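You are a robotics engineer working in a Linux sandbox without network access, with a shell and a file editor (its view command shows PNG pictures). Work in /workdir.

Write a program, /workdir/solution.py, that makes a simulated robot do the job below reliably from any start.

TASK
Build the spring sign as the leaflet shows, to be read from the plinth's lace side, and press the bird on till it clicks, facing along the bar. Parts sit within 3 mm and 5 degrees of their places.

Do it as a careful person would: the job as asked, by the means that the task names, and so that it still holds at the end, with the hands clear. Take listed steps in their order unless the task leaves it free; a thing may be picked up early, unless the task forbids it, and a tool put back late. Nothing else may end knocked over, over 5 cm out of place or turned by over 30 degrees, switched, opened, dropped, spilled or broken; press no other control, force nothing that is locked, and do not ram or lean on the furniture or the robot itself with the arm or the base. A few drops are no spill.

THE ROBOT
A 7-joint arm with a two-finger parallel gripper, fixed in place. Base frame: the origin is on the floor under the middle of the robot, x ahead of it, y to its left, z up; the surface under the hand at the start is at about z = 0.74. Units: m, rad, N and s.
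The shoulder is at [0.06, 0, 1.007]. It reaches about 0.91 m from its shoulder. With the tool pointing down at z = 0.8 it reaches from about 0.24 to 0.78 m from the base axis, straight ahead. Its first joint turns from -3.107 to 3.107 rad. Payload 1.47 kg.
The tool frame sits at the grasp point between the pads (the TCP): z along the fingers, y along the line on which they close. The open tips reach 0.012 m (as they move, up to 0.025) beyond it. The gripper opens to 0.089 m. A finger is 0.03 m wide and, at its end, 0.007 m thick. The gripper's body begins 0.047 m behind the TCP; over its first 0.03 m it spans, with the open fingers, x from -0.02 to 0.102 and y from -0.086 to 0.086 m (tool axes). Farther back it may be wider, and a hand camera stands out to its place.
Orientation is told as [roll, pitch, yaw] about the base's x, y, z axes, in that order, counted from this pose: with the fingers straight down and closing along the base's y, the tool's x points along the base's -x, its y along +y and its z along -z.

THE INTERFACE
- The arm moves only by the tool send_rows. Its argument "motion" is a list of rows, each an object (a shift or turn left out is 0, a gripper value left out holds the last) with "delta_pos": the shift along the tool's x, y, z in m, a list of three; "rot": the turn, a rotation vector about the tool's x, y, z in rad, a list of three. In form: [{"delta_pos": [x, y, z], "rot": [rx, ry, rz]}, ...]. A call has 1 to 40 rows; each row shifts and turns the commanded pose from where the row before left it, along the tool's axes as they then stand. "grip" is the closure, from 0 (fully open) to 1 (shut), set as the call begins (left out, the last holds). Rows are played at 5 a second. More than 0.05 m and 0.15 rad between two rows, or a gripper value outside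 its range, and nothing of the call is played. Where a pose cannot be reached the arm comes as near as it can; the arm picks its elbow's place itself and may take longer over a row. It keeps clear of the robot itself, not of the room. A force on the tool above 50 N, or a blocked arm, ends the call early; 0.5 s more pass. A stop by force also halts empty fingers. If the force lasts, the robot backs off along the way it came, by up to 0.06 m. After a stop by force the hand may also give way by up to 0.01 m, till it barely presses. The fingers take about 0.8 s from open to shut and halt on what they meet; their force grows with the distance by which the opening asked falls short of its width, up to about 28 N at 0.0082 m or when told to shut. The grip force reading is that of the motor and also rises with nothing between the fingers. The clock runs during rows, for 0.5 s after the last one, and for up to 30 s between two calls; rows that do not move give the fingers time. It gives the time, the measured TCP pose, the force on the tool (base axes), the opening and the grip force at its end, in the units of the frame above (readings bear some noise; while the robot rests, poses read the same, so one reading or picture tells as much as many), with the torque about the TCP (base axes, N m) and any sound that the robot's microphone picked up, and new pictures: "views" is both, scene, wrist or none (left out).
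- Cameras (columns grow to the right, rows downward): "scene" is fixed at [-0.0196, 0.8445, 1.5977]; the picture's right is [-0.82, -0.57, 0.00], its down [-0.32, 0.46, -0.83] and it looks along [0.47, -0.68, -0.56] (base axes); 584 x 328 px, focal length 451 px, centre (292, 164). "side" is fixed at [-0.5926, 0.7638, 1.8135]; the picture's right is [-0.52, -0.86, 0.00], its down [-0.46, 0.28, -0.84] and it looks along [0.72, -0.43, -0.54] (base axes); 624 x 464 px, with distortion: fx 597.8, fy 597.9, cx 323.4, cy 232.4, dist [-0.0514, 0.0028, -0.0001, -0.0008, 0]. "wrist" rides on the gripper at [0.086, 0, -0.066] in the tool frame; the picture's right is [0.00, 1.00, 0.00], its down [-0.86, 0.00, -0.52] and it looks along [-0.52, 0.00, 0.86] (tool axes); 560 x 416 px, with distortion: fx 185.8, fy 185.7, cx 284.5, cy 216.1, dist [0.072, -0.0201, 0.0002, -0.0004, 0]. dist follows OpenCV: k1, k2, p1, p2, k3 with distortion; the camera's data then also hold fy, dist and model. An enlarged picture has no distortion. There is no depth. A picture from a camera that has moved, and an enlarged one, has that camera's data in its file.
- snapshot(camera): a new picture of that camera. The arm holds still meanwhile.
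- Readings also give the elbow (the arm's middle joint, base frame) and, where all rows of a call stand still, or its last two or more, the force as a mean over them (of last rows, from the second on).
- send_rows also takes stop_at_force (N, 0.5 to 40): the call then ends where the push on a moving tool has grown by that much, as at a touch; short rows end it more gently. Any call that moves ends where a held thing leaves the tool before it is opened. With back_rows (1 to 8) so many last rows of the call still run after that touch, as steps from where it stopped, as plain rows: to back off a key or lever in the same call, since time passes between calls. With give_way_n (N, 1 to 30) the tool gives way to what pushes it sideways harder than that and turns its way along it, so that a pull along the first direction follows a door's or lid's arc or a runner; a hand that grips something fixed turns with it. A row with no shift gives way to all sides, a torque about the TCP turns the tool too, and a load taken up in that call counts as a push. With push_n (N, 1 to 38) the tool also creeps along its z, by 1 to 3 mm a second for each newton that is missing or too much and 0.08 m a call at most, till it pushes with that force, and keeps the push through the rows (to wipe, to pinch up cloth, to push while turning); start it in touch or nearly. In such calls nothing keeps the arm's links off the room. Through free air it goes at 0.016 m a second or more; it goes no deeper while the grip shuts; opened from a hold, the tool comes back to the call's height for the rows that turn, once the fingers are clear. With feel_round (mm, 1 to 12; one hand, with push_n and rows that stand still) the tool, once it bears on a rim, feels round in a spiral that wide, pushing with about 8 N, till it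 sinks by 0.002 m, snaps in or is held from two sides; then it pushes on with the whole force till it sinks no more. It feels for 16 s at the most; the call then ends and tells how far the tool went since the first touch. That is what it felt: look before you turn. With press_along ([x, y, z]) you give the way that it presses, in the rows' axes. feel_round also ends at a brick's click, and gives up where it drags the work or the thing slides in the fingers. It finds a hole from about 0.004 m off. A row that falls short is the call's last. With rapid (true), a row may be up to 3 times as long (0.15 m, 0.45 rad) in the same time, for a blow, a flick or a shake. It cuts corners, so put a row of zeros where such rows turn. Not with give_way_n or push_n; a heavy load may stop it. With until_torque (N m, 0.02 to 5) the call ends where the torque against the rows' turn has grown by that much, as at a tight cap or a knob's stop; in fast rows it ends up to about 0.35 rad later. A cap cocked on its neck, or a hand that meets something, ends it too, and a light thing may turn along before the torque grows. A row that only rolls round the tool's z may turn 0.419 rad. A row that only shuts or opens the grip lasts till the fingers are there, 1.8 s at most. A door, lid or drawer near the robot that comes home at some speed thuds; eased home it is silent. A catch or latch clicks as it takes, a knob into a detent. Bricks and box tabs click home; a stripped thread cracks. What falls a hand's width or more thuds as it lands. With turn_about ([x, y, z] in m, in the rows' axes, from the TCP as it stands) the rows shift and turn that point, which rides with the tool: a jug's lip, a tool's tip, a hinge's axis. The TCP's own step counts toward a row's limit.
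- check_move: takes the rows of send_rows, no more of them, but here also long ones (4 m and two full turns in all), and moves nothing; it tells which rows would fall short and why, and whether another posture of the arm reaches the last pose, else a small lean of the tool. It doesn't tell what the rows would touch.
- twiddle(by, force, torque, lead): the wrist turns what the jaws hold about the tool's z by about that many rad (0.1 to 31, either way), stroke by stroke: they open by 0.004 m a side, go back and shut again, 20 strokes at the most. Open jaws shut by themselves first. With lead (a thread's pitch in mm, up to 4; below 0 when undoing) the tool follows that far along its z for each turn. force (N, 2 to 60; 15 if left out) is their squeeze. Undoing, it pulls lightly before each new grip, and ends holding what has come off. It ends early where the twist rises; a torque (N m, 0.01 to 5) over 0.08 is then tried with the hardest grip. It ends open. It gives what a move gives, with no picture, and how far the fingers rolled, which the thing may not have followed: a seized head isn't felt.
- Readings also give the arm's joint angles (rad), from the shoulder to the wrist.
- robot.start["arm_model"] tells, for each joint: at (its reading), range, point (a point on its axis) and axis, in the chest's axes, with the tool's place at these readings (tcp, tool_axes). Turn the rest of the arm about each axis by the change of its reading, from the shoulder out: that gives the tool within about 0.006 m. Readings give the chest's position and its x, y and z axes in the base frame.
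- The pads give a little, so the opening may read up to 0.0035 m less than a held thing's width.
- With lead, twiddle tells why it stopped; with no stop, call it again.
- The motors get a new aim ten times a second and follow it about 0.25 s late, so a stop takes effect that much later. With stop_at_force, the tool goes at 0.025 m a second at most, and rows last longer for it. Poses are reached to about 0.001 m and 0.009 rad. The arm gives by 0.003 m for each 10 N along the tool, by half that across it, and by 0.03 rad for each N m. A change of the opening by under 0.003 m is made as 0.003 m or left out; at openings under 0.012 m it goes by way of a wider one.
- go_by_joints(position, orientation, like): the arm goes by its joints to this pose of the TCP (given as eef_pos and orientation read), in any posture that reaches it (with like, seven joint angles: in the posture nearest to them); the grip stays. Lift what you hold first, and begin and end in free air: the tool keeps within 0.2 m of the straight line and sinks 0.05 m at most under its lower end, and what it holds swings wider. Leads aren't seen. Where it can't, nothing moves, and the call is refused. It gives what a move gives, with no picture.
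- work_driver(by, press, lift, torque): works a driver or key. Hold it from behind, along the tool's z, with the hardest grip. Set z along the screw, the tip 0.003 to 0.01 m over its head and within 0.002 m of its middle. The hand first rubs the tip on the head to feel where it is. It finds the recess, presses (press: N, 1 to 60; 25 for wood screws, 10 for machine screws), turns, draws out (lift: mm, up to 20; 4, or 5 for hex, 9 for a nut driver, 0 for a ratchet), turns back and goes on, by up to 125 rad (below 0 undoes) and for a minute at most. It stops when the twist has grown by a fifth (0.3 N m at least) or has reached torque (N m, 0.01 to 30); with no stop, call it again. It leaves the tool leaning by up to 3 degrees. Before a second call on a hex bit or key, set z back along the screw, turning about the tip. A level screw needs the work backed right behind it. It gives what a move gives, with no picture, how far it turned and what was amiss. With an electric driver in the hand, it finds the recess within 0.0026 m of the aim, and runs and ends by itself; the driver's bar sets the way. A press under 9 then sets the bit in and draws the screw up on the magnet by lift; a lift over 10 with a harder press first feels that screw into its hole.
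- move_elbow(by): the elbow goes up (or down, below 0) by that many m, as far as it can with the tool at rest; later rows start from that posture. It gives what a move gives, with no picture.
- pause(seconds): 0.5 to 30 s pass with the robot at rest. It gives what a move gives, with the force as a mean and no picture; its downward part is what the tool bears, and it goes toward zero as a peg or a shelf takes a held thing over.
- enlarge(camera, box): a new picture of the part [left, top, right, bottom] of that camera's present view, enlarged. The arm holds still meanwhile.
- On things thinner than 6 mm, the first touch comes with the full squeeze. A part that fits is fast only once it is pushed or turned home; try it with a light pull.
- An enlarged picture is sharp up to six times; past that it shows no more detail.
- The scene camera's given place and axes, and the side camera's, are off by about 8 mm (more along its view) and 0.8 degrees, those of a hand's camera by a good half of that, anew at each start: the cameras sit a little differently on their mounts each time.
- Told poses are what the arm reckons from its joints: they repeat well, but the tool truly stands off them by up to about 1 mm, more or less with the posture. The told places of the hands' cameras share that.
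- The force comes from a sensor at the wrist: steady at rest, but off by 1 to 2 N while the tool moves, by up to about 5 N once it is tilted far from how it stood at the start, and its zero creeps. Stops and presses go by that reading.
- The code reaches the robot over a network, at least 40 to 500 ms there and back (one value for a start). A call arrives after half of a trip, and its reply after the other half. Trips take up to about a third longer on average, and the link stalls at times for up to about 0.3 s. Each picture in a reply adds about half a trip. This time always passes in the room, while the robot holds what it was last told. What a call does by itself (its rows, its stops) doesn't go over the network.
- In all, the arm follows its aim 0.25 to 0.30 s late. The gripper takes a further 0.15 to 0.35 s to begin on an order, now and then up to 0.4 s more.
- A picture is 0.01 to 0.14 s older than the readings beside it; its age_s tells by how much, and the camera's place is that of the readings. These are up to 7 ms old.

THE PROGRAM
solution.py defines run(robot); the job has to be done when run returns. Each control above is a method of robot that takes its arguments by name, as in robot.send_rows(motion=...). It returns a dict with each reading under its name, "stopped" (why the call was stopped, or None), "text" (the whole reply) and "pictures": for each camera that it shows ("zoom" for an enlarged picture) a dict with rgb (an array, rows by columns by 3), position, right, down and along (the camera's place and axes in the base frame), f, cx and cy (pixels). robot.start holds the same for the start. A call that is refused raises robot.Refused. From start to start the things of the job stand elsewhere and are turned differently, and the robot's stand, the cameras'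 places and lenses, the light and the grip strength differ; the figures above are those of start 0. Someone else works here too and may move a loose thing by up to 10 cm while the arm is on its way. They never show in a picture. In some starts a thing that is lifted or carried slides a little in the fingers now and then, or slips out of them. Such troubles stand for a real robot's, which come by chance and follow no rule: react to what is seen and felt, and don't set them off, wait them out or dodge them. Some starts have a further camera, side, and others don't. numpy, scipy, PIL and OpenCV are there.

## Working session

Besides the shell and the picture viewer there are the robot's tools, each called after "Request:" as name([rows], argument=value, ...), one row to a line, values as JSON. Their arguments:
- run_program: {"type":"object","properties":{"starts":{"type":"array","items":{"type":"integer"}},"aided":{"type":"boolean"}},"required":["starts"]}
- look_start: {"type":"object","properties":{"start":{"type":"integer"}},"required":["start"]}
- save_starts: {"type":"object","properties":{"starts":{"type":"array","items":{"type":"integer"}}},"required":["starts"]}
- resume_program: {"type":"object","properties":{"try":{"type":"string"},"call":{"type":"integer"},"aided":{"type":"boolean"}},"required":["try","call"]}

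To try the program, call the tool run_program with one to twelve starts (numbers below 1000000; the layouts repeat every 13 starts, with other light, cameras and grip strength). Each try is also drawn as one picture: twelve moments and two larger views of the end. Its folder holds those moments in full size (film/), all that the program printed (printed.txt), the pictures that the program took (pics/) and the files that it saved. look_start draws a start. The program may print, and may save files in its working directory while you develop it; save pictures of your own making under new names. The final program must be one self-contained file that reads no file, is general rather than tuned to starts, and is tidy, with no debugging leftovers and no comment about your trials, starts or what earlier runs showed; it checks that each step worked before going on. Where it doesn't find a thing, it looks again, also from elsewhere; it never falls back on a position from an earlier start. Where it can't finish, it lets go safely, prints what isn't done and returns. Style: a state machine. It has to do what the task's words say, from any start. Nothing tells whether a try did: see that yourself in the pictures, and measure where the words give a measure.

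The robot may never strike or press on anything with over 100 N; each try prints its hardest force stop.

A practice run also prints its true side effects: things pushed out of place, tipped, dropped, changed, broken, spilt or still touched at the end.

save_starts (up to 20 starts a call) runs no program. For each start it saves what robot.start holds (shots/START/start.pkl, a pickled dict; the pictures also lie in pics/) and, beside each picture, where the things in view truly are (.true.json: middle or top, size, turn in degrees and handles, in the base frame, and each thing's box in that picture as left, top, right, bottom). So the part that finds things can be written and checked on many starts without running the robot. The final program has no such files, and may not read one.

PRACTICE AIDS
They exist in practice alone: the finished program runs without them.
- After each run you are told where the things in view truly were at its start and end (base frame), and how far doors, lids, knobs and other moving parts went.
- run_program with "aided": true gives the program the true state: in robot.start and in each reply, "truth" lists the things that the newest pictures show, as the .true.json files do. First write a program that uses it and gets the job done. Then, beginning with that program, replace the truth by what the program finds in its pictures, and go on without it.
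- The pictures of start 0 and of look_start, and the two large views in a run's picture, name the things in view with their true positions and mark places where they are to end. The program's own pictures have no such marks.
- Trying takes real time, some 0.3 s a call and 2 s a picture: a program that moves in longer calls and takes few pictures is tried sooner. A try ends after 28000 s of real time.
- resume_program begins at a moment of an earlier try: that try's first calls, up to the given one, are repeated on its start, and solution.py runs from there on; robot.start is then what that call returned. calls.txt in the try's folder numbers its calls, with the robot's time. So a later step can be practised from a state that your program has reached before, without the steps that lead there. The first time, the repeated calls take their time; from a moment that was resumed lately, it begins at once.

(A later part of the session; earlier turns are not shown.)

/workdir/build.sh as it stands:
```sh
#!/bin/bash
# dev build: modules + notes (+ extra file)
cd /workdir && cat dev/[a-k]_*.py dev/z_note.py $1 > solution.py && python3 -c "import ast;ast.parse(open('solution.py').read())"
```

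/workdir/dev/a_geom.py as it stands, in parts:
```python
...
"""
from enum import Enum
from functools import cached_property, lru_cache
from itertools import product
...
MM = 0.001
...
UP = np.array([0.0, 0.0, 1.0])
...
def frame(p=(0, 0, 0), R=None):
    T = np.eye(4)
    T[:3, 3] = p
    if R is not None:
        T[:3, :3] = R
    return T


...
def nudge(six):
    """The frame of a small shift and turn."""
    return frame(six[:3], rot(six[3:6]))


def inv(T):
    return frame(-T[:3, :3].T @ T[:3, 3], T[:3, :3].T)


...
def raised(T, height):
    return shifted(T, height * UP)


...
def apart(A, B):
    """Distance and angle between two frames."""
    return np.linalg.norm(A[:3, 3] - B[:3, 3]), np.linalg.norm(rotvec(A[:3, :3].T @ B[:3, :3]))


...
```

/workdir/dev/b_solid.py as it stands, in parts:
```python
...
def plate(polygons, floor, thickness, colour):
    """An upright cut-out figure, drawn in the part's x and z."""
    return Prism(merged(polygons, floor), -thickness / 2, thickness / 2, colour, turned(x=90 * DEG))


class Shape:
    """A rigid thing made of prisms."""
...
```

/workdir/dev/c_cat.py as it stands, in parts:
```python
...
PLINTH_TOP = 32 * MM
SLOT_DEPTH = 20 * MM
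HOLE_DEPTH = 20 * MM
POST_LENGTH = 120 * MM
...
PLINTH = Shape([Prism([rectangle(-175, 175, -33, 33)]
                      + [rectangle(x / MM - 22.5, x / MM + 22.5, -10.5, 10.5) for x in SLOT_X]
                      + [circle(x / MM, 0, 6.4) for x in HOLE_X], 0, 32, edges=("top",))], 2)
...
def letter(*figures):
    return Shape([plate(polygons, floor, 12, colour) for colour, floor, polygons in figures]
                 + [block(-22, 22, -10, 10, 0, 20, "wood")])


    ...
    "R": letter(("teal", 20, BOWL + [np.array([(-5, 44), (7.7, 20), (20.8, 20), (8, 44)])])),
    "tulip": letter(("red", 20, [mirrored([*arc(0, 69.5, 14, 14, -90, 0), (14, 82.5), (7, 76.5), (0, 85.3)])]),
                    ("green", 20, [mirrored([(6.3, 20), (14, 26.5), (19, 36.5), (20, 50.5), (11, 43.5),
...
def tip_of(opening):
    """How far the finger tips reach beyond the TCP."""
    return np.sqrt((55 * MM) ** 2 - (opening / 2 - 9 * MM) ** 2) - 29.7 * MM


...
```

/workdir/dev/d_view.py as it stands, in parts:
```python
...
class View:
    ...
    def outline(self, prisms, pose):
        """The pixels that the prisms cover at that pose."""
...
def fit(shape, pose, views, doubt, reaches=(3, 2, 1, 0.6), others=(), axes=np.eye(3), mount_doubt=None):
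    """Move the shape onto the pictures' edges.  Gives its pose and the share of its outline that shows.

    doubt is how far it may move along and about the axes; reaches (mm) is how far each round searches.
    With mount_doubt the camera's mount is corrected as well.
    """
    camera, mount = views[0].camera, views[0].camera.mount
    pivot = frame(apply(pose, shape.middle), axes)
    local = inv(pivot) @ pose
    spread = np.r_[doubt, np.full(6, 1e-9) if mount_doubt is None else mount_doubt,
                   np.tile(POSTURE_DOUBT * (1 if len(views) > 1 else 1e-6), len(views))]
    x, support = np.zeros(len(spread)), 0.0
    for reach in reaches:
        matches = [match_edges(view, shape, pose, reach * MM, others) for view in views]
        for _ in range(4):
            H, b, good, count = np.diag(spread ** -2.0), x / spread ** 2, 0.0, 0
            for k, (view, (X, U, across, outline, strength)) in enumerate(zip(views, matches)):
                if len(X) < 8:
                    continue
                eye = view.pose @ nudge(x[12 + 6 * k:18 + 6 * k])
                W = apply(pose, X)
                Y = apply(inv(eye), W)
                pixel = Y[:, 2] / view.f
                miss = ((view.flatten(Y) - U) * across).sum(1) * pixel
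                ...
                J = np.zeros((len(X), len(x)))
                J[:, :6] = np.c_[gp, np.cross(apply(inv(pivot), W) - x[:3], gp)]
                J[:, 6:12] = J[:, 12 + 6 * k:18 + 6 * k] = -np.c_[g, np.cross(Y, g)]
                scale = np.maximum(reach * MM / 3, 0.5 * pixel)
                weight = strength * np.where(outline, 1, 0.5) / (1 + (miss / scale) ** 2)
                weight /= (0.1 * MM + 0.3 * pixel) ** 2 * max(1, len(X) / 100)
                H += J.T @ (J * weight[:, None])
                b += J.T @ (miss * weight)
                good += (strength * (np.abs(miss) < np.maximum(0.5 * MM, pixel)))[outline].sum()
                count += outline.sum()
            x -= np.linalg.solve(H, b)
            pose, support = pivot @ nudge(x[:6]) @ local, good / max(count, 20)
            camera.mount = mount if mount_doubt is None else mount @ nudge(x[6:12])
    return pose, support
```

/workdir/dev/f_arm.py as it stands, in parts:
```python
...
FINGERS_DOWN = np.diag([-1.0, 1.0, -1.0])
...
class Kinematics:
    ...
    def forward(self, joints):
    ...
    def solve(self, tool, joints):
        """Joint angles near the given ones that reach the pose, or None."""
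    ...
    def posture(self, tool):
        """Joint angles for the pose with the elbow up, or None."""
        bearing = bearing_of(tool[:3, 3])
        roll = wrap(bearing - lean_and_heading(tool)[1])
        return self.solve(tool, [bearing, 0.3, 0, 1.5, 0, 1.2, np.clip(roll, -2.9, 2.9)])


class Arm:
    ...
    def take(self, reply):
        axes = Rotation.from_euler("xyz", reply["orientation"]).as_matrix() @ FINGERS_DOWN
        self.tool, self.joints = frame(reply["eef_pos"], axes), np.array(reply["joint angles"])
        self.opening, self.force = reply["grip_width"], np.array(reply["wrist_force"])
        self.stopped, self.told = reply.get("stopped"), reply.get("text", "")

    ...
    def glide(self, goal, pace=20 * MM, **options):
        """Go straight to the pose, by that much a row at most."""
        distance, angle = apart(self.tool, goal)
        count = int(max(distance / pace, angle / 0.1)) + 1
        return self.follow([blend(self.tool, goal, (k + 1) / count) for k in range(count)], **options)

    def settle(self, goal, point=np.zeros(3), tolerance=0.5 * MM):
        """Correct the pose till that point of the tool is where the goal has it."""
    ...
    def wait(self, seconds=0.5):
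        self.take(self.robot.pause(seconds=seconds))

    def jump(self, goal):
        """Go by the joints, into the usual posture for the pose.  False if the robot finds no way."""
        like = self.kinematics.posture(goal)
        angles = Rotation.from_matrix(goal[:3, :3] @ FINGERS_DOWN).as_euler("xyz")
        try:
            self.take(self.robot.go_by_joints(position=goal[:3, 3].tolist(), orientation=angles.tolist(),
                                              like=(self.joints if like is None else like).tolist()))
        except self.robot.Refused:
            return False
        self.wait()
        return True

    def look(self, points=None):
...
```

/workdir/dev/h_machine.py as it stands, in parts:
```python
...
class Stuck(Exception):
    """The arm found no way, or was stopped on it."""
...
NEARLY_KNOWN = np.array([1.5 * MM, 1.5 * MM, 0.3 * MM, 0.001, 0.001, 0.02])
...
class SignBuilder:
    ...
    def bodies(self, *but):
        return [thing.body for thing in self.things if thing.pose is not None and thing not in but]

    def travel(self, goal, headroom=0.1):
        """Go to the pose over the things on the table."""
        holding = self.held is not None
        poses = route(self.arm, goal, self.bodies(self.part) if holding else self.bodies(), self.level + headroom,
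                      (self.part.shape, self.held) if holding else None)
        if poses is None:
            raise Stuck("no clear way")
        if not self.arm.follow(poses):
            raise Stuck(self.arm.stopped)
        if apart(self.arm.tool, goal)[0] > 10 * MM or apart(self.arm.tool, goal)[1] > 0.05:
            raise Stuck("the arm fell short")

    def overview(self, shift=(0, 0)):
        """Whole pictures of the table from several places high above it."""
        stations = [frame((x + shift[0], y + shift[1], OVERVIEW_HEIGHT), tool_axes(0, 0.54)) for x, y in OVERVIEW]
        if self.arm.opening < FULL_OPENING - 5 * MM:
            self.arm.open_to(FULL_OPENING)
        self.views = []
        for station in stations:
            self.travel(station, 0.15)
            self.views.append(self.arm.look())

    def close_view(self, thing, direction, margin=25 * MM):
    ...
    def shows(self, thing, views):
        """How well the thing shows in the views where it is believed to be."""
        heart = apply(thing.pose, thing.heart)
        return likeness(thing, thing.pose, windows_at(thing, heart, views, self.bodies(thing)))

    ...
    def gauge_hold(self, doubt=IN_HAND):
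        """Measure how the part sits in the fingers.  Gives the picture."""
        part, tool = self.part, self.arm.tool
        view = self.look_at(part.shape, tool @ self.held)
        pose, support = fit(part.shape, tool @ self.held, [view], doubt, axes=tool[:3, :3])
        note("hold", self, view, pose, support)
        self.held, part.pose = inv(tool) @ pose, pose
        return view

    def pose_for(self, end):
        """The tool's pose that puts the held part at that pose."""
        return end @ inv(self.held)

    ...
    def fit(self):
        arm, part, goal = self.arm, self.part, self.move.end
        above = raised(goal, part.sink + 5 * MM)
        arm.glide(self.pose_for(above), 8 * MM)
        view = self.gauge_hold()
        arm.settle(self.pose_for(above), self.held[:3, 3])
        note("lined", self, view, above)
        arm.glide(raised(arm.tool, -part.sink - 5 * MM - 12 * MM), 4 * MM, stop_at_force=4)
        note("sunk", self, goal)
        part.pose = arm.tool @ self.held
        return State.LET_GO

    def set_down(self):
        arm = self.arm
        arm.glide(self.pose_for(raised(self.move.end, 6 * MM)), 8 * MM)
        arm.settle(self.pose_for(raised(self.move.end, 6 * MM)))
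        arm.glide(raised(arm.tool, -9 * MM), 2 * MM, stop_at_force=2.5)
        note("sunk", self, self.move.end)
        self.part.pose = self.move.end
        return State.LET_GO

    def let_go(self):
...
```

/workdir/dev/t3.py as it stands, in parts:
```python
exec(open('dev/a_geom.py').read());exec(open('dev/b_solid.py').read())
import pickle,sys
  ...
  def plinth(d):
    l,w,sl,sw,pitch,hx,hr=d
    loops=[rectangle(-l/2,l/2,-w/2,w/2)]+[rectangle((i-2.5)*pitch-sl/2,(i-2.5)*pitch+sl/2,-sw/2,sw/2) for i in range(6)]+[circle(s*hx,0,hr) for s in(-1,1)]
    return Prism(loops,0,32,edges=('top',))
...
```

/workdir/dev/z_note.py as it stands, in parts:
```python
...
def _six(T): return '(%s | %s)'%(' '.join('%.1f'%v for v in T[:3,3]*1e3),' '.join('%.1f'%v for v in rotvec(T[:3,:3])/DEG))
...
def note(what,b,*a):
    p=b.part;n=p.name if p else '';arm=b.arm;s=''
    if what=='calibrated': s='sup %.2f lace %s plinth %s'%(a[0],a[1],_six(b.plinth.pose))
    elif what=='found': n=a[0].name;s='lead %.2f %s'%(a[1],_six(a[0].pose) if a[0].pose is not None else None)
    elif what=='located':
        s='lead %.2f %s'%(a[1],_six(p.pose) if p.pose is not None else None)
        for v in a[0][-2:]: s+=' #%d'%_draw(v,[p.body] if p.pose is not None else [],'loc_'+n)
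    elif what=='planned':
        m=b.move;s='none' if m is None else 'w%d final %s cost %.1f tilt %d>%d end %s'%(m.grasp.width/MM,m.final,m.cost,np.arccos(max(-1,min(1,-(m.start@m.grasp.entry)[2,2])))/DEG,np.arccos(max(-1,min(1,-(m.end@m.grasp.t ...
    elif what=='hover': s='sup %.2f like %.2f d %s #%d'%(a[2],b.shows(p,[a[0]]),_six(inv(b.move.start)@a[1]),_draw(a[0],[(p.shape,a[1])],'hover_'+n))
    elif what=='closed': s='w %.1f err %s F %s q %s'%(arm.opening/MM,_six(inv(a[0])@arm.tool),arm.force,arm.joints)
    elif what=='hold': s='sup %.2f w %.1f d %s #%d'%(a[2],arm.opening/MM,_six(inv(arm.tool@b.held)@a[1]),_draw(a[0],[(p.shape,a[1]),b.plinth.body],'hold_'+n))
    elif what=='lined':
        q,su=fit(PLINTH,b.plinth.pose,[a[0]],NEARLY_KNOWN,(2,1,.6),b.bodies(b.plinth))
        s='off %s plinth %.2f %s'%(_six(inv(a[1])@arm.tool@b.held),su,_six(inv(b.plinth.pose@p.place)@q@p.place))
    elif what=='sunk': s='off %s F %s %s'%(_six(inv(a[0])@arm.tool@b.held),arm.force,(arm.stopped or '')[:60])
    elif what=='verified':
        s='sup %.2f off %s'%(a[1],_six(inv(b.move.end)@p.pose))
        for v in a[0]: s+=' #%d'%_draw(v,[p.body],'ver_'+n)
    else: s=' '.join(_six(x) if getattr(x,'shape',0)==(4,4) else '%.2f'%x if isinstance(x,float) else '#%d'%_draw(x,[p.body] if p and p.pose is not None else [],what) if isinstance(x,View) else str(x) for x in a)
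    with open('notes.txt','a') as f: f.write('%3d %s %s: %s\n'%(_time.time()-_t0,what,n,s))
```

```bash
cd /workdir && cat runs/010_start3/joints.txt
```

```text
0.0 q [ 1.5  1.1 -2.   2.1  0.9  1.6  2.4] elbow [ 13.  24. 116.] p [46. -0. 99.] h -179 lean [-0. -0.] 
8.1 q [ 2.1  1.5 -2.1  2.2  1.3  1.4 -0.2] elbow [ -4.  28. 105.] p [ 46.  27. 104.] h 0 lean [ -0. -31.] 
11.7 q [ 1.4  1.3 -1.9  1.8  1.4  1.3 -0.4] elbow [ 15.  27. 111.] p [ 66.  17. 104.] h 0 lean [ -0. -31.] 
15.8 q [ 0.8  1.  -1.8  1.8  1.5  1.3 -1. ] elbow [ 26.  15. 117.] p [ 66. -17. 104.] h 0 lean [  0. -31.] 
19.2 q [ 0.9  0.9 -2.1  2.2  1.3  1.4 -1.5] elbow [ 23.  14. 121.] p [ 46. -27. 104.] h 0 lean [  0. -31.] 
23.0 q [ 1.6  1.5 -2.3  2.5  1.3  1.6 -0.9] elbow [  8.  29. 107.] p [ 46.   0. 104.] h 0 lean [ -1. -31.] 
32.6 q [ 1.   1.4 -1.9  1.7  1.3  1.9  1.8] elbow [ 27.  20. 108.] p [59. -4. 96.] h -148 lean [0. 0.] 
36.7 q [ 0.9  1.3 -1.8  1.5  1.3  1.8  0.7] elbow [ 27.  19. 109.] p [64.  1. 95.] h -78 lean [-0.  0.] 
40.2 q [ 1.3  1.7 -1.9  1.9  1.4  1.5  0.3] elbow [ 18.  27. 100.] p [62.  3. 95.] h -50 lean [-22. -18.] 
44.8 q [ 1.5  1.5 -1.9  2.5  1.8  1.5 -1.2] elbow [ 14.  28. 105.] p [55. -2. 93.] h 10 lean [  6. -34.] 
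49.7 q [ 0.8  1.3 -1.8  1.   1.2  1.9 -1.6] elbow [ 29.  17. 109.] p [67.  6. 98.] h 71 lean [-16.   6.] 
52.9 q [ 0.9  1.3 -1.8  1.5  1.3  1.8 -2.4] elbow [ 28.  18. 111.] p [65. -1. 95.] h 100 lean [ 0. -0.] 
69.2 q [ 0.8  1.2 -1.8  2.5  1.8  1.5 -1.8] elbow [ 29.  15. 113.] p [ 44. -27.  88.] h 2 lean [  1. -34.] 
72.0 q [ 0.3  1.3 -1.6  1.8  1.5  1.6 -1.6] elbow [ 34.   3. 110.] p [ 50. -38.  89.] h 2 lean [  1. -17.] 
75.4 q [-0.2  0.4 -0.7  1.9  0.7  0.8 -1.3] elbow [ 21.  -6. 126.] p [ 50. -38.  89.] h 2 lean [  1. -17.] 
80.5 q [ 0.5  0.  -0.1  1.9  0.   1.2  0.4] elbow [ 12.   3. 130.] p [ 50.  20. 100.] h 0 lean [-0. -0.] 
84.5 q [ 0.1  0.  -0.5  1.9  0.   1.2  1.1] elbow [ 12.  -2. 130.] p [ 50. -20. 100.] h -86 lean [0. 0.] 
92.4 q [ 0.3  0.3 -0.1  1.7  0.   1.1 -2.3] elbow [ 19.   3. 128.] p [60. 10. 95.] h 143 lean [-0. -0.] 
```

```bash
cd /workdir && python3 -c "
import pickle,numpy as np
for s in range(20):
    d=pickle.load(open(f'shots/{s}/start.pkl','rb'));print(s,np.round(d['joint angles'],1).tolist(),np.round(d['elbow'],2).tolist())
print(d['arm_model']['range'])"
```

```text
0 [-0.4, 0.0, -0.0, 1.9, 0.0, 1.2, 2.7] [0.11, -0.03, 1.3]
1 [1.1, -0.6, -0.5, 2.1, -0.3, 1.5, -2.4] [0.03, -0.12, 1.28]
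2 [0.8, 0.0, 0.0, 1.6, -0.0, 1.5, -2.3] [0.1, 0.05, 1.3]
3 [1.5, 1.1, -2.0, 2.1, 0.9, 1.6, 2.4] [0.13, 0.24, 1.16]
4 [0.9, -0.2, -0.3, 2.0, -0.1, 1.4, -2.5] [0.06, -0.03, 1.3]
5 [-1.4, -0.9, 0.8, 2.2, 0.6, 1.7, 2.4] [0.06, 0.2, 1.23]
6 [0.4, 0.0, 0.2, 2.0, -0.0, 1.2, -2.6] [0.11, 0.03, 1.3]
7 [1.6, -0.7, -1.1, 2.1, -0.6, 1.4, -2.4] [0.12, -0.17, 1.24]
8 [1.1, -0.8, -0.6, 2.3, -0.4, 1.5, -2.4] [0.01, -0.17, 1.25]
9 [-0.7, 0.0, -0.1, 1.7, 0.0, 1.4, 2.4] [0.11, -0.04, 1.3]
10 [1.3, -0.8, -0.8, 2.1, -0.5, 1.7, -2.4] [0.05, -0.19, 1.23]
11 [1.2, -0.3, -0.7, 2.2, -0.2, 1.2, -2.6] [0.08, -0.05, 1.3]
12 [1.7, -0.4, -1.1, 2.0, -0.4, 1.4, -2.4] [0.12, -0.09, 1.28]
13 [1.6, -0.7, -1.1, 2.2, -0.6, 1.4, -2.4] [0.11, -0.17, 1.25]
14 [0.8, -0.2, -0.2, 2.0, -0.0, 1.4, -2.5] [0.06, -0.02, 1.3]
15 [0.6, 0.0, 0.0, 1.8, -0.0, 1.3, -2.5] [0.11, 0.04, 1.3]
16 [-1.0, -0.3, -0.0, 2.0, -0.0, 1.4, 2.2] [0.04, 0.03, 1.3]
17 [1.5, -0.7, -1.2, 2.0, -0.7, 1.4, -2.7] [0.09, -0.18, 1.24]
18 [-0.7, 0.0, -0.1, 1.8, 0.0, 1.3, 2.4] [0.11, -0.04, 1.3]
19 [1.7, -0.7, -1.4, 1.8, -0.7, 1.5, -2.6] [0.14, -0.17, 1.24]
[[-3.05433, 3.05433], [-2.02458, 2.05949], [-3.05433, 3.05433], [-0.05236, 3.15905], [-3.05433, 3.05433], [-1.65806, 3.10669], [-3.05433, 3.05433]]
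```

```bash
cd /workdir && python3 - <<'E'
s=open('dev/d_view.py').read()
s=s.replace("H, b, good, count = np.diag(spread ** -2.0), x / spread ** 2, 0.0, 0","H, b = np.diag(spread ** -2.0), x / spread ** 2\n            met, sought = np.eye(3), np.eye(3)")
s=s.replace('''                good += (strength * (np.abs(miss) < np.maximum(0.5 * MM, pixel)))[outline].sum()
                count += outline.sum()
''','''                good = np.minimum(2 * strength, 1) * (np.abs(miss) < np.maximum(0.5 * MM, pixel))
                met += gp.T @ (gp * (good * np.where(outline, 1, 0.3))[:, None])
                sought += gp.T @ (gp * np.where(outline, 1, 0.3)[:, None])
''')
s=s.replace("pose, support = pivot @ nudge(x[:6]) @ local, good / max(count, 20)","pose = pivot @ nudge(x[:6]) @ local")
s=s.replace("    x, support = np.zeros(len(spread)), 0.0\n","    x = np.zeros(len(spread))\n")
s=s.replace("    return pose, support\n","""    worst = np.linalg.eigvals(np.linalg.solve(sought, met)).real.min()
    return pose, (worst + (np.trace(met) - 3) / max(np.trace(sought) - 3, 15)) / 2 * (np.trace(sought) > 8)


def fit_from(shape, poses, views, doubt, enough=0.93, **more):
    \"\"\"The best fit out of several first guesses.\"\"\"
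    best = poses[0], -1.0
    for pose in poses:
        trial = fit(shape, pose, views, doubt, **more)
        if trial[1] > best[1] + 0.01:
            best = trial
        if best[1] > enough:
            break
    return best
""")
s=s.replace("Gives its pose and the share of its outline that shows.","Gives its pose, and the share of its edges that were met.")
open('dev/d_view.py','w').write(s)
s=open('dev/c_cat.py').read()
s=s.replace("SLOT_DEPTH = 20","SLOT_DEPTH = 16").replace("HOLE_DEPTH = 20","HOLE_DEPTH = 16")
s=s.replace('''    return Shape([plate(polygons, floor, 12, colour) for colour, floor, polygons in figures]''','''    return Shape([plate(polygons, 20, thickness, colour) for colour, thickness, polygons in figures]''')
for c in("pink","yellow","teal","purple","blue","green"): s=s.replace('("%s", 20,'%c,'("%s", 12,'%c)
s=s.replace('("red", 20,','("red", 12.8,')
open('dev/c_cat.py','w').write(s)
s=open('dev/f_arm.py').read()
s=s.replace('''    def jump(self, goal):
        """Go by the joints, into the usual posture for the pose.  False if the robot finds no way."""
        like = self.kinematics.posture(goal)
        angles = Rotation.from_matrix(goal[:3, :3] @ FINGERS_DOWN).as_euler("xyz")
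        try:
            self.take(self.robot.go_by_joints(position=goal[:3, 3].tolist(), orientation=angles.tolist(),
                                              like=(self.joints if like is None else like).tolist()))
        except self.robot.Refused:
            return False
        self.wait()
        return True
''','''    def elbow_up(self, free=False):
        """Bring the elbow back over the arm if it has swung out; in free air, unwind the joints as well."""
        usual = self.kinematics.posture(self.tool)
        if usual is None:
            return
        if np.linalg.norm(self.kinematics.forward(usual)[1][3] - self.kinematics.forward(self.joints)[1][3]) > 0.07:
            self.take(self.robot.move_elbow(by=0.3))
        if free and np.abs(usual - self.joints).max() > 0.4:
            angles = Rotation.from_matrix(self.tool[:3, :3] @ FINGERS_DOWN).as_euler("xyz")
            with suppress(self.robot.Refused):
                self.take(self.robot.go_by_joints(position=self.tool[:3, 3].tolist(), orientation=angles.tolist(),
                                                  like=usual.tolist()))
            self.wait()

    def press(self, force, rows=5, **options):
        """Push straight down with that force."""
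        down = (-self.tool[2, :3]).tolist()
        self.take(self.robot.send_rows(motion=[{}] * rows, push_n=force, press_along=down, **options))
''')
open('dev/f_arm.py','w').write(s)
s=open('dev/a_geom.py').read()
s=s.replace("from enum import Enum\n","from contextlib import suppress\nfrom enum import Enum\n")
open('dev/a_geom.py','w').write(s)
s=open('dev/h_machine.py').read()
s=s.replace('''            self.travel(station, 0.15)
            self.views.append''','''            self.travel(station, 0.15)
            self.arm.elbow_up(free=True)
            self.views.append''')
s=s.replace('''        if apart(self.arm.tool, goal)[0] > 10 * MM or apart(self.arm.tool, goal)[1] > 0.05:
            raise Stuck("the arm fell short")
''','''        note("went", self, goal)
''')
s=s.replace('''        pose, support = fit(part.shape, tool @ self.held, [view], doubt, axes=tool[:3, :3])
''','''        pad = frame((tip_of(self.arm.opening) - 15 * MM) * UP)
        guesses = [raised(tool @ pad @ nudge((side, 0, 0, 0, tip, 0)) @ inv(pad) @ self.held, -drop)
                   for drop in (0, 4 * MM, 8 * MM, 13 * MM) for tip in (0, 0.1, -0.1) for side in (0, 4 * MM, -4 * MM)]
        pose, support = fit_from(part.shape, guesses, [view], doubt, axes=tool[:3, :3])
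''')
s=s.replace('''        view = self.gauge_hold()
        arm.settle(self.pose_for(above), self.held[:3, 3])
        note("lined", self, view, above)
        arm.glide(raised(arm.tool, -part.sink - 5 * MM - 12 * MM), 4 * MM, stop_at_force=4)
        note("sunk", self, goal)
''','''        view = self.gauge_hold()
        base = self.bar if part is self.bird else self.plinth
        seen, support = fit(*base.body, [view], NEARLY_KNOWN, (2, 1, 0.6), self.bodies(base))
        note("base", self, support, inv(base.pose) @ seen)
        if support > 0.6:
            goal = seen @ inv(base.pose) @ goal
        above = raised(goal, part.sink + 5 * MM)
        arm.settle(self.pose_for(above), self.held[:3, 3])
        note("lined", self, view, above)
        arm.glide(raised(arm.tool, -part.sink - 5 * MM - 10 * MM), 4 * MM, stop_at_force=5)
        note("sunk", self, goal)
        if (arm.tool @ self.held)[2, 3] - goal[2, 3] > 2 * MM or part is self.bird:
            arm.press(20 if part is self.bird else 8, feel_round=3)
            note("sunk", self, goal)
            note("told", self, arm.told[:160], [l for l in arm.told.split("\\n") if "sound" in l or "click" in l or "felt" in l])
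''')
open('dev/h_machine.py','w').write(s)
s=open('dev/z_note.py').read()
s=s.replace('''    elif what=='lined':
        q,su=fit(PLINTH,b.plinth.pose,[a[0]],NEARLY_KNOWN,(2,1,.6),b.bodies(b.plinth))
        s='off %s plinth %.2f %s'%(_six(inv(a[1])@arm.tool@b.held),su,_six(inv(b.plinth.pose@p.place)@q@p.place))
''','''    elif what=='lined': s='off %s'%(_six(inv(a[1])@arm.tool@b.held))
    elif what=='went':
        d=apart(arm.tool,a[0])
        if d[0]<.005 and d[1]<.03 and abs(arm.joints[2])<.8: return
        s='short %.0f mm %.2f q %s to %s'%(d[0]*1e3,d[1],arm.joints,_six(a[0]))
''')
open('dev/z_note.py','w').write(s)
E
./build.sh
```

```text
(no output)
```

Request:
run_program(starts=[3])

```text
start 3: the program ran to its end; ended at 726 s after 323 calls; force stops 0; side effects: none; picture: runs/011_start3/film.png
truly, at the start (base frame, m): pink letter middle [0.58, -0.269, 0.782], turned 137.0 degrees; yellow letter middle [0.502, 0.19, 0.782], turned 10.0 degrees; teal letter middle [0.721, -0.254, 0.782], turned 50.0 degrees; wooden tulip middle [0.642, 0.306, 0.783], turned -149.0 degrees; purple letter middle [0.636, -0.334, 0.782], turned -55.0 degrees; blue letter middle [0.466, 0.137, 0.782], turned 150.0 degrees; sign post middle [0.688, 0.361, 0.806], turned -52.0 degrees; sign post middle [0.719, 0.322, 0.806], turned -52.0 degrees; hello bar middle [0.755, 0.028, 0.762], turned -79.0 degrees; wooden bird middle [0.446, -0.183, 0.749], turned -165.0 degrees; sign plinth middle [0.637, 0.005, 0.756], turned -79.0 degrees
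truly, at the end (base frame, m): pink letter middle [0.612, 0.122, 0.798], turned -79.0 degrees; yellow letter middle [0.621, 0.075, 0.798], turned -79.0 degrees; teal letter middle [0.631, 0.028, 0.798], turned -79.0 degrees; wooden tulip middle [0.641, -0.019, 0.799], turned 101.0 degrees; purple letter middle [0.65, -0.066, 0.798], turned -78.0 degrees; blue letter middle [0.66, -0.113, 0.798], turned -78.0 degrees; sign post middle [0.604, 0.158, 0.816], turned -115.0 degrees; sign post middle [0.667, -0.149, 0.816], turned -20.0 degrees; hello bar middle [0.635, 0.004, 0.884], turned -78.0 degrees; wooden bird middle [0.469, -0.197, 0.749], turned 49.0 degrees; sign plinth middle [0.636, 0.004, 0.756], turned -78.0 degrees
Trouble while trying to bring it over where it is to go: stopped in row 32: the held thing left the tool; the commanded pose is now the measured one
```

```bash
cd /workdir && cat runs/011_start3/notes.txt | grep -v "found" | cut -c1-260
```

```text
  3 went : short 0 mm 0.00 q [ 2.1  1.5 -2.1  2.2  1.3  1.4 -0.2] to (460.0 270.0 1040.0 | 173.5 -0.0 48.0)
 24 calibrated : sup 1.00 lace [np.float64(0.9707207207207207), None] plinth (637.7 3.7 739.8 | -0.0 -0.1 -78.6)
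 39 located S: lead 0.22 (578.7 -270.1 739.8 | -0.0 -0.0 137.1) #1 #2
 39 planned S: w12 final True cost 0.3 tilt 0>0 end (614.0 121.4 755.6 | -0.0 -0.1 -78.6)
 41 hover S: sup 0.68 like 0.62 d (-0.9 -1.1 -0.1 | 0.0 0.0 -2.5) #3
 46 closed S: w 12.0 err (0.1 0.3 -0.3 | -0.2 -0.2 -0.3) F [ 0.2 -0.3  0.2] q [-0.8  0.6  0.4  1.7 -0.3  0.9 -2.6]
 48 hold S: sup 0.94 w 12.0 d (4.6 -1.3 -14.4 | -0.5 -6.5 0.8) #4
 60 hold S: sup 0.85 w 12.0 d (-0.0 0.0 0.1 | 0.0 0.0 0.1) #5
 63 hold S: sup 0.86 w 12.0 d (-0.0 0.1 -0.0 | 0.1 -0.1 0.1) #6
 63 base S: 1.00 (-0.3 0.9 -0.6 | 0.0 -0.0 0.0)
 64 lined S: off (-0.3 0.4 -0.1 | -0.2 0.0 -0.3)
 65 sunk S: off (-0.4 0.4 14.8 | -0.2 0.0 -0.3) F [-0.5 -0.2  0. ] stopped in row 4: the force on the tool changed by as much a
 82 sunk S: off (-1.2 -3.5 0.1 | 1.2 0.1 -0.3) F [ 4.7 -2.6  9.2] 
 82 told S: clock: 151.4
eef_pos: [0.6107, 0.1176, 0.8339]
orientation: [-0.025, -0.117, 1.756]
wrist_force: [4.7, -2.6, 9.2]
mean force: [1.66, -0.48, 7.28]
wrist_torque:  []
 87 verified S: sup 0.87 off (-1.6 -0.9 0.2 | 0.2 -0.2 0.2) #7 #8
 89 went P: short 1 mm 0.00 q [ 1.1  0.1 -1.   2.2  0.1  0.9 -0.3] to (511.1 87.4 910.9 | 176.3 36.1 0.0)
 90 located P: lead 0.59 (501.4 189.5 739.8 | 0.0 0.0 10.5) #9 #10
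 90 planned P: w12 final True cost 0.0 tilt 0>0 end (623.5 74.3 755.7 | -0.0 -0.1 -78.6)
 91 went P: short 1 mm 0.01 q [ 1.3  0.3 -0.9  2.1  0.3  0.9  0. ] to (501.4 189.4 864.0 | -179.2 -16.5 0.0)
 91 hover P: sup 0.97 like 0.74 d (1.0 -1.2 -0.1 | -0.1 0.0 -0.3) #11
 94 closed P: w 12.0 err (-0.4 -0.5 -0.2 | -0.4 0.0 0.1) F [0.3 0.  0. ] q [ 1.2  0.4 -0.8  2.2  0.4  0.7 -0.1]
 97 hold P: sup 1.00 w 12.0 d (-0.4 0.1 0.3 | 0.0 0.5 0.3) #12
101 went P: short 1 mm 0.01 q [ 0.9  0.7 -1.   1.7  0.7  1.1  1.1] to (623.8 75.0 865.9 | 138.3 -114.2 0.3)
102 hold P: sup 0.99 w 12.0 d (-0.1 -0.1 -0.1 | -0.1 -0.1 0.1) #13
105 hold P: sup 1.00 w 12.0 d (0.1 0.0 0.1 | 0.0 -0.0 0.0) #14
105 base P: 0.95 (-0.1 -1.4 -0.1 | 0.0 0.0 0.5)
108 lined P: off (-0.0 -0.5 0.1 | -0.1 -0.3 -0.1)
110 sunk P: off (-0.9 -0.2 0.8 | -0.1 -0.2 -0.0) F [ 0.6 -0.1  0.8] stopped in row 7: the force on the tool changed by as much a
112 went P: short 1 mm 0.00 q [ 1.3  0.4 -1.3  2.   0.5  1.1  1.2] to (557.5 58.1 927.6 | 135.5 -118.5 0.0)
114 went P: short 0 mm 0.01 q [ 2.3  0.5 -1.8  2.6  0.2  0.2  0.8] to (489.4 127.7 893.5 | 162.8 -32.2 50.4)
114 verified P: sup 0.92 off (-1.2 -1.3 0.6 | 0.1 -0.2 0.3) #15 #16
118 located R: lead 0.69 (721.5 -254.3 739.8 | -0.1 0.0 50.5) #17 #18
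118 planned R: w12 final True cost 0.4 tilt 0>0 end (633.0 27.3 755.8 | -0.0 -0.1 -78.6)
120 hover R: sup 0.98 like 0.86 d (-0.8 -0.0 -0.1 | -0.0 0.0 -0.1) #19
123 closed R: w 12.0 err (0.1 0.5 0.0 | -0.1 0.1 0.0) F [ 0.3  0.2 -0.3] q [-0.4  1.1  0.1  0.8 -0.1  1.2 -1.2]
126 hold R: sup 0.93 w 12.0 d (-0.3 -0.7 0.2 | 0.3 0.5 0.5) #20
132 hold R: sup 0.97 w 12.0 d (0.0 -0.1 -0.0 | -0.1 -0.1 0.1) #21
134 hold R: sup 0.99 w 12.0 d (0.0 0.1 -0.0 | 0.0 -0.0 -0.1) #22
134 base R: 1.00 (-0.0 -1.6 -0.2 | 0.0 -0.0 0.4)
138 lined R: off (-0.6 0.6 -0.5 | 0.0 -0.0 -0.0)
139 sunk R: off (-0.2 0.0 0.2 | 0.0 -0.0 -0.1) F [0.4 0.1 0.3] stopped in row 7: the force on the tool changed by as much a
144 verified R: sup 0.86 off (-0.7 -0.9 -0.2 | -0.0 -0.1 0.3) #23 #24
148 located tulip: lead 0.60 (643.6 306.2 739.8 | 0.0 -0.0 -148.8) #25 #26
148 planned tulip: w12 final True cost 0.3 tilt 0>0 end (642.4 -19.8 755.8 | -0.1 0.0 101.4)
151 went tulip: short 1 mm 0.01 q [-0.   1.   0.9  1.2 -0.7  1.3 -2.9] to (643.6 306.3 864.0 | -48.4 173.4 -0.0)
152 hover tulip: sup 0.85 like 0.62 d (-0.1 -0.0 0.1 | 0.0 0.0 -0.3) #27
155 closed tulip: w 12.7 err (-0.3 0.3 -0.6 | 0.2 0.3 0.1) F [ 0.5  0.4 -0.2] q [-0.   1.   0.8  1.2 -0.8  1.2 -2.8]
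157 hold tulip: sup 0.91 w 12.7 d (0.1 -0.4 -4.0 | 0.1 0.9 0.1) #28
163 hold tulip: sup 0.80 w 12.7 d (0.0 0.2 0.3 | 0.3 0.4 0.1) #29
166 hold tulip: sup 0.66 w 12.7 d (0.5 -0.2 0.3 | -0.2 -0.7 0.3) #30
166 base tulip: 1.00 (0.0 -2.0 -1.0 | 0.0 0.0 0.5)
169 lined tulip: off (0.7 -0.8 -0.1 | -0.4 -0.2 0.1)
171 sunk tulip: off (0.6 -1.2 1.9 | -0.4 -0.1 0.1) F [ 0.7  0.  -0.2] stopped in row 7: the force on the tool changed by as much a
175 went tulip: short 1 mm 0.01 q [-0.9  0.1  0.8  2.2 -0.1  0.9 -2. ] to (527.2 -37.7 893.3 | 92.6 154.4 0.0)
175 verified tulip: sup 0.87 off (0.7 1.8 -0.0 | 0.2 0.3 0.0) #31 #32
179 located N: lead 0.19 (635.7 -334.8 739.8 | 0.0 -0.0 -55.3) #33 #34
179 planned N: w12 final True cost 0.0 tilt 0>0 end (651.9 -66.8 755.9 | -0.0 -0.1 -78.6)
181 hover N: sup 0.94 like 0.80 d (-0.0 0.1 -0.2 | 0.0 -0.0 0.2) #35
184 closed N: w 12.0 err (0.3 0.2 -0.1 | 0.1 0.3 -0.0) F [ 0.5  0.3 -0.7] q [-0.5  0.9 -0.   1.3  0.   1.   0.4]
186 hold N: sup 0.99 w 12.0 d (-0.5 -0.2 0.1 | 0.6 0.1 0.3) #36
189 hold N: sup 0.93 w 12.0 d (0.3 -0.0 -0.0 | -0.1 -0.2 0.1) #37
192 hold N: sup 0.93 w 12.0 d (0.0 0.0 0.0 | -0.0 -0.0 -0.1) #38
192 base N: 0.95 (-0.2 -2.5 -0.4 | 0.0 0.1 0.6)
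195 lined N: off (-0.2 -0.3 -0.4 | 0.0 -0.0 0.3)
196 sunk N: off (-0.0 -0.1 0.0 | 0.0 -0.0 0.3) F [0.8 0.5 0. ] stopped in row 7: the force on the tool changed by as much a
201 verified N: sup 0.96 off (-1.2 -0.5 -0.7 | -0.0 0.1 1.0) #39 #40
204 located G: lead 0.17 (466.2 136.6 739.8 | -0.0 -0.1 150.2) #41 #42
204 planned G: w12 final True cost 0.0 tilt 0>0 end (661.4 -113.9 756.0 | -0.0 -0.1 -78.6)
205 went G: short 2 mm 0.01 q [ 1.2  0.  -0.9  2.3  0.   0.8 -2.3] to (466.2 136.6 864.0 | 46.3 173.9 0.1)
206 hover G: sup 0.94 like 0.82 d (-0.7 -0.1 -0.4 | 0.1 0.1 0.5) #43
209 closed G: w 12.0 err (0.3 0.2 0.3 | 0.2 -0.1 -0.2) F [ 1.  -0.1 -0.2] q [ 1.2  0.2 -0.8  2.4  0.3  0.6 -2.5]
212 hold G: sup 0.94 w 12.0 d (-0.7 -0.4 0.5 | 0.1 1.0 0.7) #44
219 went G: short 1 mm 0.01 q [ 0.6  0.9 -1.1  1.5  0.8  1.2  0.7] to (661.7 -113.6 865.5 | 138.3 -114.3 1.2)
220 hold G: sup 0.99 w 12.0 d (0.3 -0.2 0.3 | -0.0 0.0 0.4) #45
222 hold G: sup 0.98 w 12.0 d (-0.0 0.2 -0.0 | 0.1 -0.0 -0.3) #46
222 base G: 0.93 (-0.4 -2.5 0.5 | 0.0 0.0 0.5)
225 lined G: off (0.3 -0.5 1.0 | -0.3 -0.0 0.3)
226 sunk G: off (0.3 -0.3 0.3 | -0.3 -0.0 0.3) F [0.6 0.1 0.3] stopped in row 8: the force on the tool changed by as much a
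229 went G: short 1 mm 0.01 q [ 0.8  0.6 -1.3  1.8  0.7  1.2  0.5] to (580.1 -134.1 928.0 | 146.8 -104.2 0.0)
230 went G: short 2 mm 0.01 q [ 1.6  0.7 -1.5  2.4  0.7  0.4  0.3] to (553.3 -20.0 893.8 | 151.4 -56.3 46.8)
230 verified G: sup 0.92 off (-0.7 -1.0 1.1 | 0.1 -0.1 0.5) #47 #48
231 went left post: short 1 mm 0.00 q [ 1.7  1.1 -1.3  1.5  0.6  1.   1. ] to (554.7 417.6 904.2 | 158.4 -42.5 49.0)
233 located left post: lead 1.00 (689.5 361.4 745.8 | -0.0 -0.2 -51.6) #49 #50
234 planned left post: w12 final True cost 0.2 tilt 15>15 end (606.7 157.7 755.5 | -0.1 0.1 161.4)
235 hover left post: sup 0.98 like 0.69 d (0.5 0.2 0.0 | -0.1 0.0 0.1) #51
238 closed left post: w 12.0 err (0.0 -0.6 0.0 | 0.1 -0.2 0.2) F [ 0.7  0.1 -0.4] q [ 0.9  0.9 -0.7  1.2  0.7  1.  -0.8]
239 hold left post: sup 0.97 w 12.0 d (1.1 -0.1 -0.1 | 0.0 -0.5 0.1) #52
242 went left post: short 2 mm 0.00 q [ 1.4  0.6 -1.2  1.9  0.5  0.8  0.3] to (603.9 159.3 923.4 | 173.7 -28.9 23.4)
242 hold left post: sup 0.97 w 12.0 d (-0.1 -0.2 0.3 | -0.1 -0.0 0.1) #53
244 hold left post: sup 0.96 w 12.0 d (0.0 -0.1 -0.0 | -0.0 -0.0 0.1) #54
244 base left post: 0.99 (0.4 -0.4 -0.1 | 0.0 -0.0 0.5)
246 lined left post: off (-0.9 -0.4 -0.1 | -0.1 0.2 -0.3)
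247 sunk left post: off (-0.5 -0.6 15.9 | -0.1 0.2 -0.3) F [ 0.8  0.3 -0.6] stopped in row 4: the force on the tool changed by as much a
258 sunk left post: off (-0.6 0.2 -0.4 | 0.1 1.0 -1.0) F [ 2.  -0.7  8. ] 
258 told left post: clock: 538.8
eef_pos: [0.6007, 0.1591, 0.8765]
orientation: [0.002, 0.285, 2.801]
wrist_force: [2.0, -0.7, 8.0]
mean force: [0.71, -0.13, 6.71]
wrist_torque: [- []
261 went left post: short 1 mm 0.00 q [ 1.7  0.5 -1.6  2.2  0.6  1.1  1.1] to (504.7 95.6 911.3 | 143.8 -108.2 0.0)
262 went left post: short 0 mm 0.01 q [ 2.   0.9 -1.5  2.1  0.4  0.9  1.1] to (498.0 253.2 913.4 | 149.2 -60.1 46.1)
263 verified left post: sup 0.71 off (1.7 -0.1 -0.1 | -0.0 0.2 -39.9) #55 #56
264 went right post: short 1 mm 0.00 q [ 1.6  1.1 -1.2  1.5  0.5  1.   1.1] to (587.2 380.3 904.2 | 156.0 -47.6 48.3)
265 located right post: lead 1.00 (720.0 321.5 745.8 | -0.2 -0.2 -51.6) #57 #58
266 planned right post: w12 final True cost 0.2 tilt 14>14 end (668.7 -150.2 756.1 | -0.0 -0.1 -108.6)
267 hover right post: sup 0.98 like 0.64 d (0.6 1.3 -0.0 | -0.0 -0.0 -0.1) #59
269 closed right post: w 12.0 err (-0.2 -0.0 -0.2 | -0.0 -0.1 -0.0) F [ 0.9  0.5 -0.4] q [ 0.7  0.9 -0.5  1.2  0.6  1.  -0.5]
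270 hold right post: sup 0.99 w 12.0 d (0.2 -0.3 -0.0 | -0.5 -0.4 0.1) #60
273 hold right post: sup 1.00 w 12.0 d (0.1 0.2 -0.3 | 0.1 0.1 0.1) #61
275 hold right post: sup 1.00 w 12.0 d (0.0 0.1 -0.1 | 0.0 -0.0 0.1) #62
275 base right post: 0.98 (0.6 -2.6 -0.5 | 0.0 0.1 0.4)
275 lined right post: off (-0.4 0.2 -0.3 | -0.0 -0.2 -0.2)
276 sunk right post: off (-0.4 0.9 -0.4 | -0.0 -0.3 -0.2) F [0.7 0.  0. ] stopped in row 8: the force on the tool changed by as much a
281 verified right post: sup 0.57 off (0.5 -1.6 -2.8 | -0.0 -0.1 5.2) #63 #64
285 located bar: lead 0.70 (755.4 27.6 739.8 | 0.1 -0.1 -78.6) #65 #66
285 planned bar: w22 final True cost 0.1 tilt 0>0 end (635.9 4.4 863.8 | 0.0 0.0 -78.6)
288 hover bar: sup 0.64 like 0.76 d (1.4 1.0 0.4 | -0.0 -0.0 -0.1) #67
292 closed bar: w 22.0 err (-0.9 -0.2 -0.3 | -0.0 0.0 -0.3) F [ 0.4 -0.2 -0.6] q [-0.3  1.1  0.6  1.  -0.6  1.2 -1.5]
294 hold bar: sup 0.93 w 22.0 d (-0.9 -0.0 -1.1 | -0.3 -0.2 0.5) #68
295 went bar: short 1 mm 0.00 q [-0.7  0.5  0.9  1.6 -0.4  1.2 -1.5] to (635.9 2.5 946.4 | 114.1 139.2 0.7)
297 hold bar: sup 0.92 w 22.0 d (-0.3 -0.1 0.1 | -0.2 0.1 -0.0) #69
299 hold bar: sup 0.91 w 22.0 d (0.4 -0.1 -0.3 | -0.2 -0.1 0.1) #70
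299 base bar: 1.00 (0.0 -1.6 -0.0 | 0.0 0.0 0.6)
301 lined bar: off (0.1 -0.1 0.3 | 0.0 -0.4 0.1)
302 sunk bar: off (0.3 0.1 4.2 | 0.2 0.2 -0.0) F [ 1.1  0.  -0.1] stopped in row 5: the force on the tool changed by as much a
312 sunk bar: off (-2.3 -0.3 4.0 | 0.6 0.1 -0.6) F [ 0.9 -0.4  5.8] 
312 told bar: clock: 672.0
eef_pos: [0.6331, 0.0043, 0.9085]
orientation: [0.023, 0.005, -1.374]
wrist_force: [0.9, -0.4, 5.8]
mean force: [1.01, -0.25, 5.81]
wrist_torque: [ []
315 went bar: short 1 mm 0.01 q [-1.3  0.1  0.8  1.9  0.6  1.2 -1.8] to (550.4 -131.7 1018.2 | -135.8 -79.4 -42.0)
318 verified bar: sup 0.91 off (1.1 -0.6 -2.6 | 0.5 -0.3 0.4) #71 #72
321 located bird: lead 0.69 (451.7 -204.3 752.7 | 17.0 -128.8 -110.0) #73 #74
322 planned bird: w55 final False cost 4.6 tilt 59>40 end (463.3 -200.0 739.8 | 0.0 0.0 0.0)
323 went bird: short 1 mm 0.00 q [-1.6 -1.   1.8  2.7 -0.3  0.1  1.8] to (439.9 -160.6 826.7 | 105.1 -80.5 59.4)
324 hover bird: sup 0.99 like 0.89 d (0.4 -0.4 -0.6 | 0.0 -0.1 0.0) #75
326 closed bird: w 55.2 err (0.5 -0.2 -0.3 | 0.3 0.2 0.3) F [ 0.7  0.1 -1.1] q [-1.8 -1.2  2.   2.7 -0.2  0.   2. ]
327 hold bird: sup 0.96 w 55.2 d (0.2 -0.1 -0.2 | -0.2 0.3 0.2) #76
```

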